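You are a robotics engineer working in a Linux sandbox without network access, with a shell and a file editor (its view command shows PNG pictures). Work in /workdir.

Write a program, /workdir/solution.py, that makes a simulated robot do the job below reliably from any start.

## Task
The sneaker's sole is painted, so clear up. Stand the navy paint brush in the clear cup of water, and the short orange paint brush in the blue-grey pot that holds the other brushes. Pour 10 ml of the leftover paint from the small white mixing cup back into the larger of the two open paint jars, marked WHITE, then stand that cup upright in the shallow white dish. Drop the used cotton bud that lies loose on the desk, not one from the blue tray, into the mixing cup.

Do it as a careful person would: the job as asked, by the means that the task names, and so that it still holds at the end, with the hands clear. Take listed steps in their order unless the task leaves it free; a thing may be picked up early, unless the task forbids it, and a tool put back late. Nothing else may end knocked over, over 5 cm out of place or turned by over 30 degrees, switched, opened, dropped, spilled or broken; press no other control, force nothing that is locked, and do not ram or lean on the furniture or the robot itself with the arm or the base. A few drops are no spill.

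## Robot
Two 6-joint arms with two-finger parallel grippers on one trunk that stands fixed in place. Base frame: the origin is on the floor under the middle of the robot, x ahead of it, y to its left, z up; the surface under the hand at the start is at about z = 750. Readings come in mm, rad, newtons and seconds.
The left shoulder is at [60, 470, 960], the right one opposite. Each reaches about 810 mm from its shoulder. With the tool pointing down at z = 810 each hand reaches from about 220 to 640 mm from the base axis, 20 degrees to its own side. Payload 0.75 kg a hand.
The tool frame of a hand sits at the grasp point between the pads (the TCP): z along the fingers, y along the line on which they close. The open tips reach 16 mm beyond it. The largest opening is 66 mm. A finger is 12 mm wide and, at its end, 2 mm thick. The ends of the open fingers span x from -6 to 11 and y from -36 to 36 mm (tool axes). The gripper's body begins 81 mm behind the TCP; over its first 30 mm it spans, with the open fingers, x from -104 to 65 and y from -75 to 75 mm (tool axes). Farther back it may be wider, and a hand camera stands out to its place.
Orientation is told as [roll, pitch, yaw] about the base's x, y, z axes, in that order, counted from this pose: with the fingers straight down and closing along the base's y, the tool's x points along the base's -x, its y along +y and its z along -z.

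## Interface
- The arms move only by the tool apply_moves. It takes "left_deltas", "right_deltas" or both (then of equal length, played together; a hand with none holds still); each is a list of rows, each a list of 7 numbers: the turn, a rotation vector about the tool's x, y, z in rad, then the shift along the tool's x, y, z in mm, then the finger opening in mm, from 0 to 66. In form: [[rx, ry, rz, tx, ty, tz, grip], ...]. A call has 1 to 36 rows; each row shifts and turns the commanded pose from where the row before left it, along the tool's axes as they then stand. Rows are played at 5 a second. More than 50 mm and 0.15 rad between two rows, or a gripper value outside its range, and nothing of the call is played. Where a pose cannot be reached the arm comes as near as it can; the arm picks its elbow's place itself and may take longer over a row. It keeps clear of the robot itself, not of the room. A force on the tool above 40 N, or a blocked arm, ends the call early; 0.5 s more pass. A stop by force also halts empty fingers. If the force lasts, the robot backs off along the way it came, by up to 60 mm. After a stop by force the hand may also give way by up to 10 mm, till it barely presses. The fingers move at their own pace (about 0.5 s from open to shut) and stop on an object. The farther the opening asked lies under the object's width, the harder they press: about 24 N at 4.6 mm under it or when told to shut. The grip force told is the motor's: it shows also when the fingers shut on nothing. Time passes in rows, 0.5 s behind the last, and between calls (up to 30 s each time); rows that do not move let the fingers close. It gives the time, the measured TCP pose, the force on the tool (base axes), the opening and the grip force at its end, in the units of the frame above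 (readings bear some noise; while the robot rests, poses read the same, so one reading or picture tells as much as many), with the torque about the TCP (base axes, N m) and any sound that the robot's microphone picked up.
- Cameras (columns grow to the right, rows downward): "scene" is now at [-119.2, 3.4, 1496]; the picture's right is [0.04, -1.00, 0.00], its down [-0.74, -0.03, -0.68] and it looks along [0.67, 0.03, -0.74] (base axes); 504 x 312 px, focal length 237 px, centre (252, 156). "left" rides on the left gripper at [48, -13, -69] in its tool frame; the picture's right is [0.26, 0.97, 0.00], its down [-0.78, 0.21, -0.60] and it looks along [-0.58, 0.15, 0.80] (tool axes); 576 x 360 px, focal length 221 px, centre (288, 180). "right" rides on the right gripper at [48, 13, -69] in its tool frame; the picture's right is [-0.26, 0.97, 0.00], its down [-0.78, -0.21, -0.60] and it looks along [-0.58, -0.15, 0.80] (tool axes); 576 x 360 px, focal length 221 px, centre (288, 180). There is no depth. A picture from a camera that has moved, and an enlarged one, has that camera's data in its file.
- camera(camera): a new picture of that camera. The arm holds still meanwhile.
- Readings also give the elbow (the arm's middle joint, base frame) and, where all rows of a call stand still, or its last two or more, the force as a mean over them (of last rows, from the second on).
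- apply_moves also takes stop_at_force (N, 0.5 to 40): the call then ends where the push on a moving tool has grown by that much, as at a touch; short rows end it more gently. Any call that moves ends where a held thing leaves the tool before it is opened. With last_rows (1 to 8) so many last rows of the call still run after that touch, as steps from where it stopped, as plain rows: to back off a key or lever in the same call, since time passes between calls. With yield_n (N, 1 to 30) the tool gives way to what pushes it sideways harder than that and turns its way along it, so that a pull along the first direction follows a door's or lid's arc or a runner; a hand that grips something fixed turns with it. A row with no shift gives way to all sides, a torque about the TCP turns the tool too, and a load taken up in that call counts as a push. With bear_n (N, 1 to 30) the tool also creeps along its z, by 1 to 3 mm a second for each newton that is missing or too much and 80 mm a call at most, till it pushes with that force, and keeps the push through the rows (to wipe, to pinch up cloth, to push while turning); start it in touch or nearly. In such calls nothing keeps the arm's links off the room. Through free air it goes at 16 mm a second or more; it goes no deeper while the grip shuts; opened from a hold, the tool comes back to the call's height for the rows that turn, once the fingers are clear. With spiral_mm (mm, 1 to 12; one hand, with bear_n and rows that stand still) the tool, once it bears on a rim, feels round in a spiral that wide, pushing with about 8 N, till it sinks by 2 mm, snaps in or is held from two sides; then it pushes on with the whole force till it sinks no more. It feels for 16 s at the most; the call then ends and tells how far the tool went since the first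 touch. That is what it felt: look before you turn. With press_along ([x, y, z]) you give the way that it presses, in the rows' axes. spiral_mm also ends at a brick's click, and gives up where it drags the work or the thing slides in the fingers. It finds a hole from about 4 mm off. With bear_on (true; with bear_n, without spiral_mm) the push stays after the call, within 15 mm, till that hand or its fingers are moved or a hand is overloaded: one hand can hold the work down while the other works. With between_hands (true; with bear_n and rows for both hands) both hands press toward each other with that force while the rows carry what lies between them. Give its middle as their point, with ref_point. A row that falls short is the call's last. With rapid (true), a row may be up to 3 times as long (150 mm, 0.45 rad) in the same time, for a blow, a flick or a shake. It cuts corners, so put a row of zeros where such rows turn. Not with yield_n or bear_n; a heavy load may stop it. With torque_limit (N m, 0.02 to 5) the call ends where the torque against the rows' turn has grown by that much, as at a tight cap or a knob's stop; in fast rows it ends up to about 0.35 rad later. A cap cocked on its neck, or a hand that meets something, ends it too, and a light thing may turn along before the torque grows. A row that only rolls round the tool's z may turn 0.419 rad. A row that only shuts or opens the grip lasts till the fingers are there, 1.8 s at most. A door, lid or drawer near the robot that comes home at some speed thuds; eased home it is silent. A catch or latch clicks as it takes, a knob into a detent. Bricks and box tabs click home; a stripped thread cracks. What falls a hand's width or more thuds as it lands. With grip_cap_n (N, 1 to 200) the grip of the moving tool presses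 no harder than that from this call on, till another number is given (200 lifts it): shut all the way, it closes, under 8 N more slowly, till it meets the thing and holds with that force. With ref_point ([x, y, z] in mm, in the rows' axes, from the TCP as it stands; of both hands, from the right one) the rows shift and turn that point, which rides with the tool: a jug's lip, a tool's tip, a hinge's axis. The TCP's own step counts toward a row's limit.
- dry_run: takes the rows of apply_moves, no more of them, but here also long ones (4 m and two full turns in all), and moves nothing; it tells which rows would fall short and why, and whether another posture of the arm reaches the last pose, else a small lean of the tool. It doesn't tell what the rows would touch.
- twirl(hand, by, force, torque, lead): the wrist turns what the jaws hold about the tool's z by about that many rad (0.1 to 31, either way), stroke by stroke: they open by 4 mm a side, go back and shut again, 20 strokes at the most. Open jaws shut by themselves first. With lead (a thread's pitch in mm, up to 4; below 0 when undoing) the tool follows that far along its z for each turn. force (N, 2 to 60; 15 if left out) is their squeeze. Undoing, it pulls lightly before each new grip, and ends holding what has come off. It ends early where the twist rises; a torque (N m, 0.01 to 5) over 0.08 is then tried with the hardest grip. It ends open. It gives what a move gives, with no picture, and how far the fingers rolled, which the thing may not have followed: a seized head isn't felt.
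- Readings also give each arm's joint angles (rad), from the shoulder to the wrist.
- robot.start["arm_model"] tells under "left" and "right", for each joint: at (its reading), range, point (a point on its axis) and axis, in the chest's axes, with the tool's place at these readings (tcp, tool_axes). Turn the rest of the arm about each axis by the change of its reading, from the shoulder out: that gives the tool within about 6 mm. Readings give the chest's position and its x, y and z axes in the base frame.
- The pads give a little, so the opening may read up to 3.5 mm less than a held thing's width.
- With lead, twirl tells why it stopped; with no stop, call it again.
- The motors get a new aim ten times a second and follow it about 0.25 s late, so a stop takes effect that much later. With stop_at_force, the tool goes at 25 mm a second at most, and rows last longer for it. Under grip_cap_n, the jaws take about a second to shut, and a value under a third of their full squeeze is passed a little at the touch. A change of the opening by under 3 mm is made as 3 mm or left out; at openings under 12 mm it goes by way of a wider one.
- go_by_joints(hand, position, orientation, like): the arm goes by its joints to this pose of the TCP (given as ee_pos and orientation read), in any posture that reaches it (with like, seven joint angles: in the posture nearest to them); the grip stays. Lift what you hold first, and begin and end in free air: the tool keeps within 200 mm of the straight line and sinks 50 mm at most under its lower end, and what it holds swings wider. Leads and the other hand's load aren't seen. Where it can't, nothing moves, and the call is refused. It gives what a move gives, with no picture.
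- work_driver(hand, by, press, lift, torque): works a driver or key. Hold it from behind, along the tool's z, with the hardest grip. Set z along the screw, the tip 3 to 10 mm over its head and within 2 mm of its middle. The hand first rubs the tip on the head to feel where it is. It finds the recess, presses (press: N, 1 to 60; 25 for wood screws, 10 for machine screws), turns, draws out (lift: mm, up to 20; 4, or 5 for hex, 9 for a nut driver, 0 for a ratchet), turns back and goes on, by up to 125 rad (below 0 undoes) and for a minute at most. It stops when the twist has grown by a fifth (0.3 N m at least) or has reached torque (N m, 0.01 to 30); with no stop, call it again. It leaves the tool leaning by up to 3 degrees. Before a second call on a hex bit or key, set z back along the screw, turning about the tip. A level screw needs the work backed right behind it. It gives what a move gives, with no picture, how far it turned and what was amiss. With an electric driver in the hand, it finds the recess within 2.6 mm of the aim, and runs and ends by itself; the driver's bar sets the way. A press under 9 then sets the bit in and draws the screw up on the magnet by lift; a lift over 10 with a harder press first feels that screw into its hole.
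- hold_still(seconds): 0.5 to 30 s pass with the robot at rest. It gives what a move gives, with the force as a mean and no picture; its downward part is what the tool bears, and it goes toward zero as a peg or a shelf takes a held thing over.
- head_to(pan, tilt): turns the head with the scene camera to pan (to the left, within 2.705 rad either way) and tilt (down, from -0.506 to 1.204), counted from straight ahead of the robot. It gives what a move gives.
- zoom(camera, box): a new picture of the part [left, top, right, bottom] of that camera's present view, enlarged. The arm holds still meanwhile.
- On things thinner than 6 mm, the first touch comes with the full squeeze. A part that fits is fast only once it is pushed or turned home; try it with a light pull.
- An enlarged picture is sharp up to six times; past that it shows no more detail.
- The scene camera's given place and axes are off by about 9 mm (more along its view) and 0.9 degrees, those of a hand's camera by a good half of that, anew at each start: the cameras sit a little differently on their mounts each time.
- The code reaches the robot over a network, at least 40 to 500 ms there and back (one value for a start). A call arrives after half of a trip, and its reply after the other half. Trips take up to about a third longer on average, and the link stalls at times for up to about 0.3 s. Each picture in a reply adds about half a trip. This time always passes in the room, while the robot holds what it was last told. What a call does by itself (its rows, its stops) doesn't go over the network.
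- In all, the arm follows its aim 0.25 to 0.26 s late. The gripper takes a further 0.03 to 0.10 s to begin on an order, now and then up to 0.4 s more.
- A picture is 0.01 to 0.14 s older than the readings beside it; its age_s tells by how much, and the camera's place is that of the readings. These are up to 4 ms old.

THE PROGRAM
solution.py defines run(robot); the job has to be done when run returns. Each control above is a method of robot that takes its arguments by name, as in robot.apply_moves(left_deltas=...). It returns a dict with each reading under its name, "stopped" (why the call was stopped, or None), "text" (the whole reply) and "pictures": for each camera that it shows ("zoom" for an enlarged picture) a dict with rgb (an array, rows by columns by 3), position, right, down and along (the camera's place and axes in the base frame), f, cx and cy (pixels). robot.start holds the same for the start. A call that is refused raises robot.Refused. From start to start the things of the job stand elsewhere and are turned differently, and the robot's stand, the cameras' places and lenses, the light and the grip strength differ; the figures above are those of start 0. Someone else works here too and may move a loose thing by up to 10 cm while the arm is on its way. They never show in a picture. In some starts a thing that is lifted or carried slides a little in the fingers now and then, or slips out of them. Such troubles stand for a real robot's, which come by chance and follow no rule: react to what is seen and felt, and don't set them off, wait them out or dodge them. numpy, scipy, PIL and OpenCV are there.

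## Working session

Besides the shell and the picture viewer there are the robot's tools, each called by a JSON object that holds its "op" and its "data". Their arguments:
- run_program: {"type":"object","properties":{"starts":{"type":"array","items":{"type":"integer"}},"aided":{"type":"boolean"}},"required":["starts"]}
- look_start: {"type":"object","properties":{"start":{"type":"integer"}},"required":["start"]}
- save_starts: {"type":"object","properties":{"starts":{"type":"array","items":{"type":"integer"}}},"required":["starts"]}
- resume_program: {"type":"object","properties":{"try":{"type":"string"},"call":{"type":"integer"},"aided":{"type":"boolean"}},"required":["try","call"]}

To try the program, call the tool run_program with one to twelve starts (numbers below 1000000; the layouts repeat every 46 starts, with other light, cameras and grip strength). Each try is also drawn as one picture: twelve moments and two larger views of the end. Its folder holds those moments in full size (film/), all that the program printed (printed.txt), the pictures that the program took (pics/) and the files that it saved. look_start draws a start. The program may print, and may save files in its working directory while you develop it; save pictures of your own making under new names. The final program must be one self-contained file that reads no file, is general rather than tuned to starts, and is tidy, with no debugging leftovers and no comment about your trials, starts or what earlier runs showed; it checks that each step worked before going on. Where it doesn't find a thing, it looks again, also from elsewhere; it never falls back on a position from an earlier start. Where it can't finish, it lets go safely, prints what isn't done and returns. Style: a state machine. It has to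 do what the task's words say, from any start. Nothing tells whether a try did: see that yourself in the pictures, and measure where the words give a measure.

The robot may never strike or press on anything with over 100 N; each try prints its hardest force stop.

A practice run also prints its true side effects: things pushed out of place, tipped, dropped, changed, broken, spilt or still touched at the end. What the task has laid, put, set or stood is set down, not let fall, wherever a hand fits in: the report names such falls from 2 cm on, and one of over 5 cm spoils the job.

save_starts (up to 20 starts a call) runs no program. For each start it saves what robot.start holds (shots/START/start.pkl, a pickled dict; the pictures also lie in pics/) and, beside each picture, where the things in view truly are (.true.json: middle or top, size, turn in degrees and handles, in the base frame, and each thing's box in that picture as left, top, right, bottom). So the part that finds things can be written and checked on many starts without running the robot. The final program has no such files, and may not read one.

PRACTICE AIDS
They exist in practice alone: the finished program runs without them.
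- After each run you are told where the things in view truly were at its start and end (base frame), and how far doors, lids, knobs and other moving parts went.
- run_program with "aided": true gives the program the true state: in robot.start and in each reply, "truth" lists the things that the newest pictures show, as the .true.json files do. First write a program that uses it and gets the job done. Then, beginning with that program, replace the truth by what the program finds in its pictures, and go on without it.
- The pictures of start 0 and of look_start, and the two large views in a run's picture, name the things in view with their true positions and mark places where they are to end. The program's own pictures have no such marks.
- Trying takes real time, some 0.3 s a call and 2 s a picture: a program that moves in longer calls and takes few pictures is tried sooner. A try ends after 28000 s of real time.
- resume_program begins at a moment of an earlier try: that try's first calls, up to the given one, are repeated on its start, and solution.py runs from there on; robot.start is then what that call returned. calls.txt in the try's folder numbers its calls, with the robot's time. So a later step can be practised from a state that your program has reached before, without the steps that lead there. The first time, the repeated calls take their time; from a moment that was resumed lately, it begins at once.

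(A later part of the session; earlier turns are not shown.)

View /workdir/tmp/a.png

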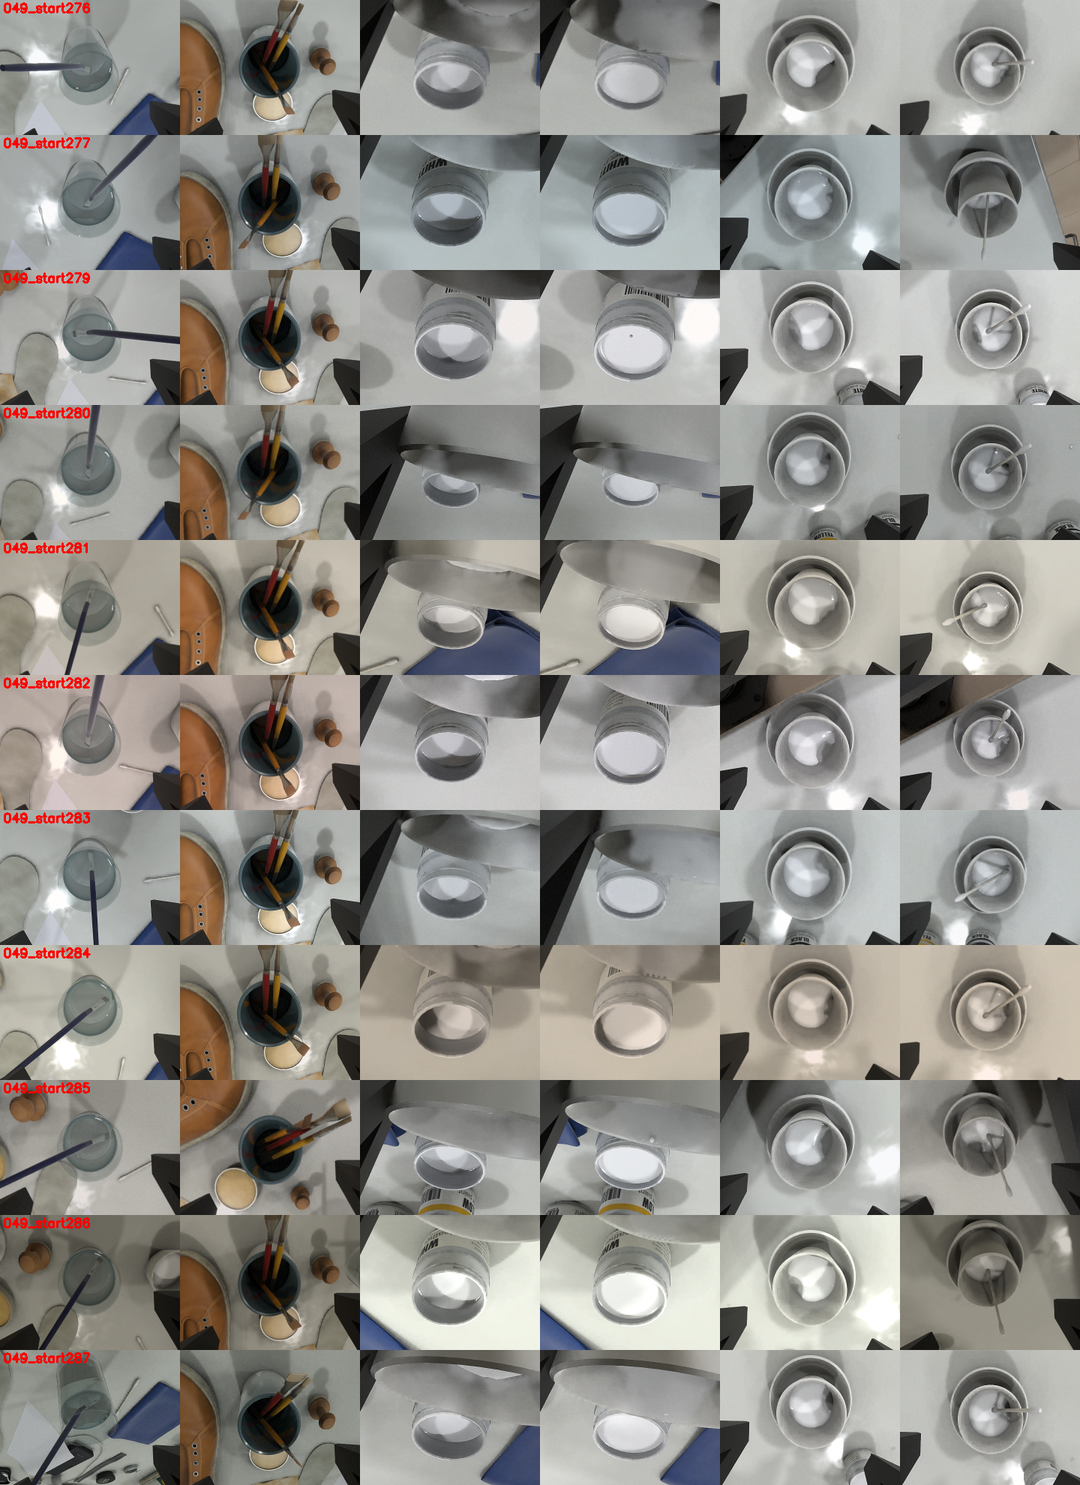

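{"op": "run_program", "data": {"starts": [278,54,59,68,149,83,106,140], "aided": true}}

```text
start 278: the program ran to its end; ended at 93 s after 74 calls; force stops 0; side effects: none; picture: runs/050_start278/film.png
truly, at the start (base frame, mm): navy paint brush middle [303.0, -379.0, 753.0], turned -15.0 degrees; rinsing cup middle [457.0, -94.0, 793.0], turned 133.0 degrees; short orange paint brush middle [324.0, -217.0, 753.0], turned -22.0 degrees; brush pot middle [505.0, -275.0, 800.0], turned 180.0 degrees; mixing cup middle [335.0, 107.0, 773.0], turned 68.0 degrees; white paint jar middle [318.0, 179.0, 771.0], turned -171.0 degrees; white paint dish middle [328.0, 353.0, 764.0], turned -180.0 degrees; cotton bud middle [561.0, 17.0, 752.0], turned -10.0 degrees; yellow jar cap middle [484.0, 296.0, 789.0], turned -90.0 degrees; yellow paint jar middle [484.0, 296.0, 771.0], turned -90.0 degrees; red paint brush middle [485.0, -282.0, 838.0], turned 179.0 degrees; yellow paint brush middle [484.0, -269.0, 837.0], turned -178.0 degrees; folded cleaning cloth middle [555.0, 160.0, 753.0], its own corners [[617.0, 230.0, 751.0], [610.0, 230.0, 753.0], [611.0, 226.0, 754.0], [615.0, 223.0, 756.0]], 27% lying open; red jar cap middle [547.0, 316.0, 789.0], turned -90.0 degrees; black jar cap middle [486.0, 372.0, 789.0], turned -90.0 degrees; wax dauber middle [492.0, -192.0, 785.0], turned 180.0 degrees
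truly, at the end (base frame, mm): navy paint brush middle [303.0, -379.0, 753.0], turned -15.0 degrees; rinsing cup middle [457.0, -94.0, 793.0], turned 133.0 degrees; short orange paint brush middle [324.0, -217.0, 753.0], turned -22.0 degrees; brush pot middle [505.0, -275.0, 800.0], turned 180.0 degrees; mixing cup middle [335.0, 107.0, 773.0], turned 68.0 degrees; white paint jar middle [318.0, 179.0, 771.0], turned -171.0 degrees; white paint dish middle [328.0, 353.0, 764.0], turned -180.0 degrees; cotton bud middle [561.0, 17.0, 752.0], turned -10.0 degrees; red paint brush middle [485.0, -282.0, 838.0], turned 179.0 degrees; yellow paint brush middle [484.0, -269.0, 837.0], turned -178.0 degrees; wax dauber middle [492.0, -192.0, 785.0], turned 180.0 degrees; open wax tin middle [590.0, -245.0, 760.0], turned 180.0 degrees; brown sneaker middle [629.0, -385.0, 801.0], turned -176.0 degrees; black jar cap middle [486.0, 372.0, 789.0], turned -90.0 degrees; black paint jar middle [486.0, 372.0, 771.0], turned -90.0 degrees; yellow jar cap middle [484.0, 296.0, 789.0], turned -90.0 degrees
0 0 ['0.12', '0.12', '0.12']
60 -15 ['0.29', '0.08', '0.06']
-60 -15 ['0.12', '0.11', '0.07']
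30 15 ['0.72', '0.22', '0.12']
-30 15 ['0.38', '0.29', '0.14']

start 54: the program ran to its end; ended at 92 s after 74 calls; force stops 0; side effects: none; picture: runs/050_start54/film.png
truly, at the start (base frame, mm): navy paint brush middle [278.0, -353.0, 753.0], turned -140.0 degrees; rinsing cup middle [456.0, -113.0, 793.0], turned 125.0 degrees; short orange paint brush middle [231.0, -196.0, 753.0], turned 109.0 degrees; brush pot middle [505.0, -325.0, 800.0], turned 180.0 degrees; mixing cup middle [242.0, -55.0, 773.0], turned 101.0 degrees; white paint jar middle [352.0, 152.0, 771.0], turned 30.0 degrees; white paint dish middle [295.0, 342.0, 764.0], turned 121.0 degrees; cotton bud middle [548.0, -5.0, 752.0], turned -158.0 degrees; red paint brush middle [484.0, -332.0, 838.0], turned 179.0 degrees; yellow paint brush middle [484.0, -319.0, 837.0], turned -178.0 degrees; wax dauber middle [492.0, -242.0, 785.0], turned 180.0 degrees; open wax tin middle [590.0, -295.0, 760.0], turned 180.0 degrees; yellow jar cap middle [484.0, 246.0, 789.0], turned -90.0 degrees; folded cleaning cloth middle [555.0, 110.0, 753.0], its own corners [[617.0, 180.0, 751.0], [610.0, 180.0, 753.0], [611.0, 176.0, 754.0], [615.0, 173.0, 756.0]], 27% lying open; yellow paint jar middle [484.0, 246.0, 771.0], turned -90.0 degrees; brown sneaker middle [629.0, -435.0, 801.0], turned -176.0 degrees
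truly, at the end (base frame, mm): navy paint brush middle [278.0, -353.0, 753.0], turned -140.0 degrees; rinsing cup middle [456.0, -113.0, 793.0], turned 125.0 degrees; short orange paint brush middle [231.0, -196.0, 753.0], turned 109.0 degrees; brush pot middle [505.0, -325.0, 800.0], turned 180.0 degrees; mixing cup middle [242.0, -55.0, 773.0], turned 101.0 degrees; white paint jar middle [352.0, 152.0, 771.0], turned 30.0 degrees; white paint dish middle [295.0, 342.0, 764.0], turned 121.0 degrees; red paint brush middle [484.0, -332.0, 838.0], turned 179.0 degrees; yellow paint brush middle [484.0, -319.0, 837.0], turned -178.0 degrees; wax dauber middle [492.0, -242.0, 785.0], turned 180.0 degrees; open wax tin middle [590.0, -295.0, 760.0], turned 180.0 degrees; brown sneaker middle [629.0, -435.0, 801.0], turned -176.0 degrees; black jar cap middle [486.0, 322.0, 789.0], turned -90.0 degrees; grey insole middle [682.0, -177.0, 752.0], turned 3.0 degrees; stained rag middle [724.0, -258.0, 759.0], its own corners [[777.0, -325.0, 753.0], [714.0, -340.0, 751.0], [638.0, -214.0, 751.0], [740.0, -214.0, 754.0]], 67% lying open; sponge middle [520.0, 530.0, 766.0]
0 0 ['0.19', '0.11', '0.11']
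60 -15 ['0.12', '0.12', '0.11']
-60 -15 ['0.12', '0.11', '0.11']
30 15 ['0.56', '0.17', '0.12']
-30 15 ['0.36', '0.29', '0.12']

start 59: the program ran to its end; ended at 97 s after 74 calls; force stops 0; side effects: none; picture: runs/050_start59/film.png
truly, at the start (base frame, mm): navy paint brush middle [357.0, -349.0, 753.0], turned -59.0 degrees; rinsing cup middle [479.0, -150.0, 793.0], turned -145.0 degrees; short orange paint brush middle [260.0, -174.0, 753.0], turned -95.0 degrees; brush pot middle [505.0, -325.0, 800.0], turned 180.0 degrees; mixing cup middle [264.0, -35.0, 773.0], turned 91.0 degrees; white paint jar middle [368.0, 114.0, 771.0], turned 13.0 degrees; white paint dish middle [290.0, 115.0, 764.0], turned -97.0 degrees; cotton bud middle [490.0, -81.0, 752.0], turned -11.0 degrees; yellow jar cap middle [484.0, 246.0, 789.0], turned -90.0 degrees; folded cleaning cloth middle [555.0, 110.0, 753.0], its own corners [[617.0, 180.0, 751.0], [610.0, 181.0, 753.0], [611.0, 177.0, 754.0], [615.0, 173.0, 756.0]], 27% lying open; yellow paint jar middle [484.0, 246.0, 771.0], turned -90.0 degrees; wax dauber middle [492.0, -242.0, 785.0], turned -180.0 degrees; red jar cap middle [547.0, 266.0, 789.0], turned -90.0 degrees; yellow paint brush middle [484.0, -319.0, 837.0], turned -178.0 degrees; black jar cap middle [486.0, 322.0, 789.0], turned -90.0 degrees; red paint jar middle [547.0, 266.0, 771.0], turned -90.0 degrees
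truly, at the end (base frame, mm): navy paint brush middle [357.0, -349.0, 753.0], turned -59.0 degrees; rinsing cup middle [479.0, -150.0, 793.0], turned -145.0 degrees; short orange paint brush middle [260.0, -174.0, 753.0], turned -95.0 degrees; brush pot middle [505.0, -325.0, 800.0], turned 180.0 degrees; mixing cup middle [264.0, -35.0, 773.0], turned 91.0 degrees; white paint jar middle [368.0, 114.0, 771.0], turned 13.0 degrees; white paint dish middle [290.0, 115.0, 764.0], turned -97.0 degrees; cotton bud middle [490.0, -81.0, 752.0], turned -11.0 degrees; red paint brush middle [485.0, -332.0, 838.0], turned 179.0 degrees; yellow paint brush middle [484.0, -319.0, 837.0], turned -178.0 degrees; wax dauber middle [492.0, -242.0, 785.0], turned -180.0 degrees; open wax tin middle [590.0, -295.0, 760.0], turned 180.0 degrees; brown sneaker middle [630.0, -435.0, 801.0], turned -176.0 degrees; black jar cap middle [486.0, 322.0, 789.0], turned -90.0 degrees; sponge middle [520.0, 530.0, 766.0]; grey insole middle [682.0, -177.0, 752.0], turned 3.0 degrees
0 0 ['0.33', '0.12', '0.12']
60 -15 ['0.20', '0.11', '0.06']
-60 -15 ['0.09', '0.06', '0.06']
30 15 ['0.69', '0.55', '0.12']
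-30 15 ['0.46', '0.33', '0.30']

start 68: the program ran to its end; ended at 90 s after 74 calls; force stops 0; side effects: none; picture: runs/050_start68/film.png
truly, at the start (base frame, mm): navy paint brush middle [301.0, -348.0, 753.0], turned -20.0 degrees; rinsing cup middle [484.0, -113.0, 793.0], turned -58.0 degrees; short orange paint brush middle [293.0, -191.0, 753.0], turned 96.0 degrees; brush pot middle [505.0, -325.0, 800.0], turned 180.0 degrees; mixing cup middle [250.0, -50.0, 773.0], turned 30.0 degrees; white paint jar middle [313.0, 77.0, 771.0], turned 95.0 degrees; white paint dish middle [352.0, 327.0, 764.0], turned -101.0 degrees; cotton bud middle [523.0, 2.0, 752.0], turned 28.0 degrees; red paint brush middle [485.0, -332.0, 838.0], turned 179.0 degrees; yellow paint brush middle [484.0, -319.0, 837.0], turned -178.0 degrees; wax dauber middle [492.0, -242.0, 785.0], turned -180.0 degrees; open wax tin middle [590.0, -295.0, 760.0], turned 180.0 degrees; brown sneaker middle [630.0, -435.0, 801.0], turned -176.0 degrees; yellow jar cap middle [484.0, 246.0, 789.0], turned -90.0 degrees; yellow paint jar middle [484.0, 246.0, 771.0], turned -90.0 degrees; grey insole middle [682.0, -177.0, 752.0], turned 3.0 degrees
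truly, at the end (base frame, mm): navy paint brush middle [301.0, -348.0, 753.0], turned -20.0 degrees; rinsing cup middle [484.0, -113.0, 793.0], turned -58.0 degrees; short orange paint brush middle [293.0, -191.0, 753.0], turned 96.0 degrees; brush pot middle [505.0, -325.0, 800.0], turned 180.0 degrees; mixing cup middle [250.0, -50.0, 773.0], turned 30.0 degrees; white paint jar middle [313.0, 77.0, 771.0], turned 95.0 degrees; white paint dish middle [352.0, 327.0, 764.0], turned -101.0 degrees; cotton bud middle [523.0, 2.0, 752.0], turned 28.0 degrees; red paint brush middle [485.0, -332.0, 838.0], turned 179.0 degrees; yellow paint brush middle [484.0, -319.0, 837.0], turned -178.0 degrees; wax dauber middle [492.0, -242.0, 785.0], turned -180.0 degrees; open wax tin middle [590.0, -295.0, 760.0], turned 180.0 degrees; brown sneaker middle [630.0, -435.0, 801.0], turned -176.0 degrees; black jar cap middle [486.0, 322.0, 789.0], turned -90.0 degrees; grey insole middle [682.0, -177.0, 752.0], turned 3.0 degrees; stained rag middle [724.0, -258.0, 759.0], its own corners [[777.0, -324.0, 753.0], [714.0, -340.0, 751.0], [638.0, -214.0, 751.0], [740.0, -214.0, 754.0]], 67% lying open
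0 0 ['0.18', '0.18', '0.11']
60 -15 ['0.12', '0.09', '0.06']
-60 -15 ['0.09', '0.06', '0.06']
30 15 ['0.54', '0.38', '0.17']
-30 15 ['0.36', '0.29', '0.22']

start 149: the program ran to its end; ended at 113 s after 74 calls; force stops 0; side effects: none; picture: runs/050_start149/film.png
truly, at the start (base frame, mm): navy paint brush middle [337.0, -198.0, 753.0], turned 132.0 degrees; rinsing cup middle [588.0, 75.0, 793.0], turned 81.0 degrees; short orange paint brush middle [290.0, -33.0, 753.0], turned 113.0 degrees; brush pot middle [555.0, -175.0, 800.0], turned 180.0 degrees; mixing cup middle [428.0, 30.0, 773.0], turned -37.0 degrees; white paint jar middle [483.0, 273.0, 771.0], turned 73.0 degrees; white paint dish middle [387.0, 239.0, 764.0], turned 47.0 degrees; cotton bud middle [590.0, 165.0, 752.0], turned 17.0 degrees; red paint brush middle [535.0, -182.0, 838.0], turned 179.0 degrees; yellow paint brush middle [534.0, -169.0, 837.0], turned -178.0 degrees; yellow jar cap middle [534.0, 396.0, 789.0], turned -90.0 degrees; middle desk drawer middle [359.0, 175.0, 633.0], slid to 0.0 (shut 0.0, open 220.0); wax dauber middle [542.0, -92.0, 785.0], turned -180.0 degrees; folded cleaning cloth middle [605.0, 260.0, 753.0], its own corners [[667.0, 330.0, 751.0], [660.0, 331.0, 753.0], [661.0, 327.0, 754.0], [665.0, 323.0, 756.0]], 27% lying open; yellow paint jar middle [534.0, 396.0, 771.0], turned -90.0 degrees
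truly, at the end (base frame, mm): navy paint brush middle [337.0, -198.0, 753.0], turned 132.0 degrees; rinsing cup middle [588.0, 75.0, 793.0], turned 81.0 degrees; short orange paint brush middle [290.0, -33.0, 753.0], turned 113.0 degrees; brush pot middle [555.0, -175.0, 800.0], turned 180.0 degrees; mixing cup middle [428.0, 30.0, 773.0], turned -37.0 degrees; white paint jar middle [483.0, 273.0, 771.0], turned 73.0 degrees; white paint dish middle [387.0, 239.0, 764.0], turned 47.0 degrees; cotton bud middle [590.0, 165.0, 752.0], turned 17.0 degrees; red paint brush middle [535.0, -182.0, 838.0], turned 179.0 degrees; yellow paint brush middle [534.0, -169.0, 837.0], turned -178.0 degrees; wax dauber middle [542.0, -92.0, 785.0], turned -180.0 degrees; open wax tin middle [640.0, -145.0, 760.0], turned 180.0 degrees; brown sneaker middle [680.0, -285.0, 801.0], turned -176.0 degrees; black jar cap middle [536.0, 472.0, 789.0], turned -90.0 degrees; yellow jar cap middle [534.0, 396.0, 789.0], turned -90.0 degrees; stained rag middle [774.0, -108.0, 759.0], its own corners [[827.0, -174.0, 753.0], [764.0, -190.0, 751.0], [688.0, -64.0, 751.0], [790.0, -64.0, 754.0]], 67% lying open
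truly, parts that move: middle desk drawer slides from 0 (shut) to 220 (open) mm: 0 at the start, 0 to 0 on the way, 0 at the end; right desk drawer slides from 0 (shut) to 220 (open) mm: 0 at the start, 0 to 0 on the way, 0 at the end; kitchen scale tare button slides from 0 (shut) to 2 (open) mm: -0 at the start, -0 to -0 on the way, -0 at the end
0 0 ['0.18', '0.16', '0.12']
60 -15 ['0.45', '0.23', '0.08']
-60 -15 ['0.51', '0.39', '0.24']
30 15 ['0.67', '0.12', '0.08']
-30 15 ['0.08', '0.06', '0.05']

start 83: the program ran to its end; ended at 90 s after 74 calls; force stops 0; side effects: none; picture: runs/050_start83/film.png
truly, at the start (base frame, mm): navy paint brush middle [398.0, -436.0, 753.0], turned -91.0 degrees; rinsing cup middle [461.0, -122.0, 793.0], turned 165.0 degrees; short orange paint brush middle [333.0, -73.0, 753.0], turned 93.0 degrees; brush pot middle [505.0, -325.0, 800.0], turned 180.0 degrees; mixing cup middle [227.0, -8.0, 773.0], turned 85.0 degrees; white paint jar middle [387.0, 125.0, 771.0], turned 13.0 degrees; white paint dish middle [287.0, 169.0, 764.0], turned 97.0 degrees; cotton bud middle [568.0, -26.0, 752.0], turned -130.0 degrees; red paint brush middle [484.0, -332.0, 838.0], turned 179.0 degrees; yellow paint brush middle [484.0, -319.0, 837.0], turned -178.0 degrees; wax dauber middle [492.0, -242.0, 785.0], turned 180.0 degrees; yellow jar cap middle [484.0, 246.0, 789.0], turned -90.0 degrees; yellow paint jar middle [484.0, 246.0, 771.0], turned -90.0 degrees; folded cleaning cloth middle [555.0, 110.0, 753.0], its own corners [[617.0, 180.0, 751.0], [610.0, 180.0, 753.0], [611.0, 176.0, 754.0], [615.0, 173.0, 756.0]], 27% lying open; red jar cap middle [547.0, 266.0, 789.0], turned -90.0 degrees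; black jar cap middle [486.0, 322.0, 789.0], turned -90.0 degrees
truly, at the end (base frame, mm): navy paint brush middle [398.0, -436.0, 753.0], turned -91.0 degrees; rinsing cup middle [461.0, -122.0, 793.0], turned 165.0 degrees; short orange paint brush middle [333.0, -73.0, 753.0], turned 93.0 degrees; brush pot middle [505.0, -325.0, 800.0], turned 180.0 degrees; mixing cup middle [227.0, -8.0, 773.0], turned 85.0 degrees; white paint jar middle [387.0, 125.0, 771.0], turned 13.0 degrees; white paint dish middle [287.0, 169.0, 764.0], turned 97.0 degrees; red paint brush middle [484.0, -332.0, 838.0], turned 179.0 degrees; yellow paint brush middle [484.0, -319.0, 837.0], turned -178.0 degrees; wax dauber middle [492.0, -242.0, 785.0], turned 180.0 degrees; open wax tin middle [590.0, -295.0, 760.0], turned 180.0 degrees; brown sneaker middle [629.0, -435.0, 801.0], turned -176.0 degrees; black jar cap middle [486.0, 322.0, 789.0], turned -90.0 degrees; grey insole middle [682.0, -177.0, 752.0], turned 3.0 degrees; stained rag middle [724.0, -258.0, 759.0], its own corners [[777.0, -325.0, 753.0], [714.0, -340.0, 751.0], [638.0, -214.0, 751.0], [740.0, -214.0, 754.0]], 67% lying open; sponge middle [520.0, 530.0, 766.0]
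0 0 ['0.43', '0.15', '0.12']
60 -15 ['0.24', '0.06', '0.06']
-60 -15 ['0.16', '0.11', '0.06']
30 15 ['0.50', '0.17', '0.12']
-30 15 ['0.40', '0.34', '0.28']

start 106: the program ran to its end; ended at 113 s after 74 calls; force stops 0; side effects: none; picture: runs/050_start106/film.png
truly, at the start (base frame, mm): navy paint brush middle [248.0, -185.0, 753.0], turned -59.0 degrees; rinsing cup middle [455.0, -64.0, 793.0], turned 40.0 degrees; short orange paint brush middle [322.0, -8.0, 753.0], turned -81.0 degrees; brush pot middle [505.0, -225.0, 800.0], turned 180.0 degrees; mixing cup middle [419.0, 71.0, 773.0], turned 90.0 degrees; white paint jar middle [382.0, 160.0, 771.0], turned -102.0 degrees; white paint dish middle [402.0, 409.0, 764.0], turned -2.0 degrees; cotton bud middle [535.0, 26.0, 752.0], turned 74.0 degrees; red paint brush middle [485.0, -232.0, 838.0], turned 179.0 degrees; yellow paint brush middle [484.0, -219.0, 837.0], turned -178.0 degrees; wax dauber middle [492.0, -142.0, 785.0], turned -180.0 degrees; yellow jar cap middle [484.0, 346.0, 789.0], turned -90.0 degrees
truly, at the end (base frame, mm): navy paint brush middle [248.0, -185.0, 753.0], turned -59.0 degrees; rinsing cup middle [455.0, -64.0, 793.0], turned 40.0 degrees; short orange paint brush middle [322.0, -8.0, 753.0], turned -81.0 degrees; brush pot middle [505.0, -225.0, 800.0], turned 180.0 degrees; mixing cup middle [419.0, 71.0, 773.0], turned 90.0 degrees; white paint jar middle [382.0, 160.0, 771.0], turned -102.0 degrees; white paint dish middle [402.0, 409.0, 764.0], turned -2.0 degrees; cotton bud middle [535.0, 26.0, 752.0], turned 74.0 degrees; red paint brush middle [485.0, -232.0, 838.0], turned 179.0 degrees; yellow paint brush middle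 [484.0, -219.0, 837.0], turned -178.0 degrees; wax dauber middle [492.0, -142.0, 785.0], turned -180.0 degrees; open wax tin middle [590.0, -195.0, 760.0], turned 180.0 degrees; brown sneaker middle [630.0, -335.0, 801.0], turned -176.0 degrees; black jar cap middle [486.0, 422.0, 789.0], turned -90.0 degrees; yellow jar cap middle [484.0, 346.0, 789.0], turned -90.0 degrees; black paint jar middle [486.0, 422.0, 771.0], turned -90.0 degrees
truly, parts that move: kitchen scale tare button slides from 0 (shut) to 2 (open) mm: -0 at the start, -0 to -0 on the way, -0 at the end; middle desk drawer slides from 0 (shut) to 220 (open) mm: 0 at the start, 0 to 0 on the way, 0 at the end
0 0 ['0.30', '0.18', '0.12']
60 -15 ['0.46', '0.16', '0.10']
-60 -15 ['0.13', '0.11', '0.07']
30 15 ['0.71', '0.17', '0.10']
-30 15 ['0.40', '0.39', '0.18']

start 140: the program ran to its end; ended at 129 s after 74 calls; force stops 0; side effects: none; picture: runs/050_start140/film.png
truly, at the start (base frame, mm): navy paint brush middle [303.0, -379.0, 753.0], turned -15.0 degrees; rinsing cup middle [457.0, -94.0, 793.0], turned 133.0 degrees; short orange paint brush middle [324.0, -217.0, 753.0], turned -22.0 degrees; brush pot middle [505.0, -275.0, 800.0], turned 180.0 degrees; mixing cup middle [335.0, 107.0, 773.0], turned 68.0 degrees; white paint jar middle [318.0, 179.0, 771.0], turned -171.0 degrees; white paint dish middle [328.0, 353.0, 764.0], turned -180.0 degrees; yellow paint brush middle [484.0, -269.0, 837.0], turned -178.0 degrees; red paint brush middle [485.0, -282.0, 838.0], turned 179.0 degrees; wax dauber middle [492.0, -192.0, 785.0], turned 180.0 degrees; yellow jar cap middle [484.0, 296.0, 789.0], turned -90.0 degrees; yellow paint jar middle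 [484.0, 296.0, 771.0], turned -90.0 degrees; folded cleaning cloth middle [555.0, 160.0, 753.0], its own corners [[617.0, 230.0, 751.0], [610.0, 230.0, 753.0], [611.0, 226.0, 754.0], [615.0, 223.0, 756.0]], 27% lying open; red jar cap middle [547.0, 316.0, 789.0], turned -90.0 degrees; black jar cap middle [486.0, 372.0, 789.0], turned -90.0 degrees; red paint jar middle [547.0, 316.0, 771.0], turned -90.0 degrees
truly, at the end (base frame, mm): navy paint brush middle [303.0, -379.0, 753.0], turned -15.0 degrees; rinsing cup middle [457.0, -94.0, 793.0], turned 133.0 degrees; short orange paint brush middle [324.0, -217.0, 753.0], turned -22.0 degrees; brush pot middle [505.0, -275.0, 800.0], turned 180.0 degrees; mixing cup middle [335.0, 107.0, 773.0], turned 68.0 degrees; white paint jar middle [318.0, 179.0, 771.0], turned -171.0 degrees; white paint dish middle [328.0, 353.0, 764.0], turned -180.0 degrees; cotton bud middle [561.0, 17.0, 752.0], turned -10.0 degrees; red paint brush middle [485.0, -282.0, 838.0], turned 179.0 degrees; yellow paint brush middle [484.0, -269.0, 837.0], turned -178.0 degrees; wax dauber middle [492.0, -192.0, 785.0], turned 180.0 degrees; open wax tin middle [590.0, -245.0, 760.0], turned 180.0 degrees; brown sneaker middle [629.0, -385.0, 801.0], turned -176.0 degrees; black jar cap middle [486.0, 372.0, 789.0], turned -90.0 degrees; black paint jar middle [486.0, 372.0, 771.0], turned -90.0 degrees; yellow jar cap middle [484.0, 296.0, 789.0], turned -90.0 degrees
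truly, parts that move: kitchen scale tare button slides from 0 (shut) to 2 (open) mm: -0 at the start, -0 to -0 on the way, -0 at the end
0 0 ['0.24', '0.18', '0.12']
60 -15 ['0.11', '0.10', '0.09']
-60 -15 ['0.13', '0.07', '0.06']
30 15 ['0.63', '0.26', '0.12']
-30 15 ['0.38', '0.30', '0.22']
```

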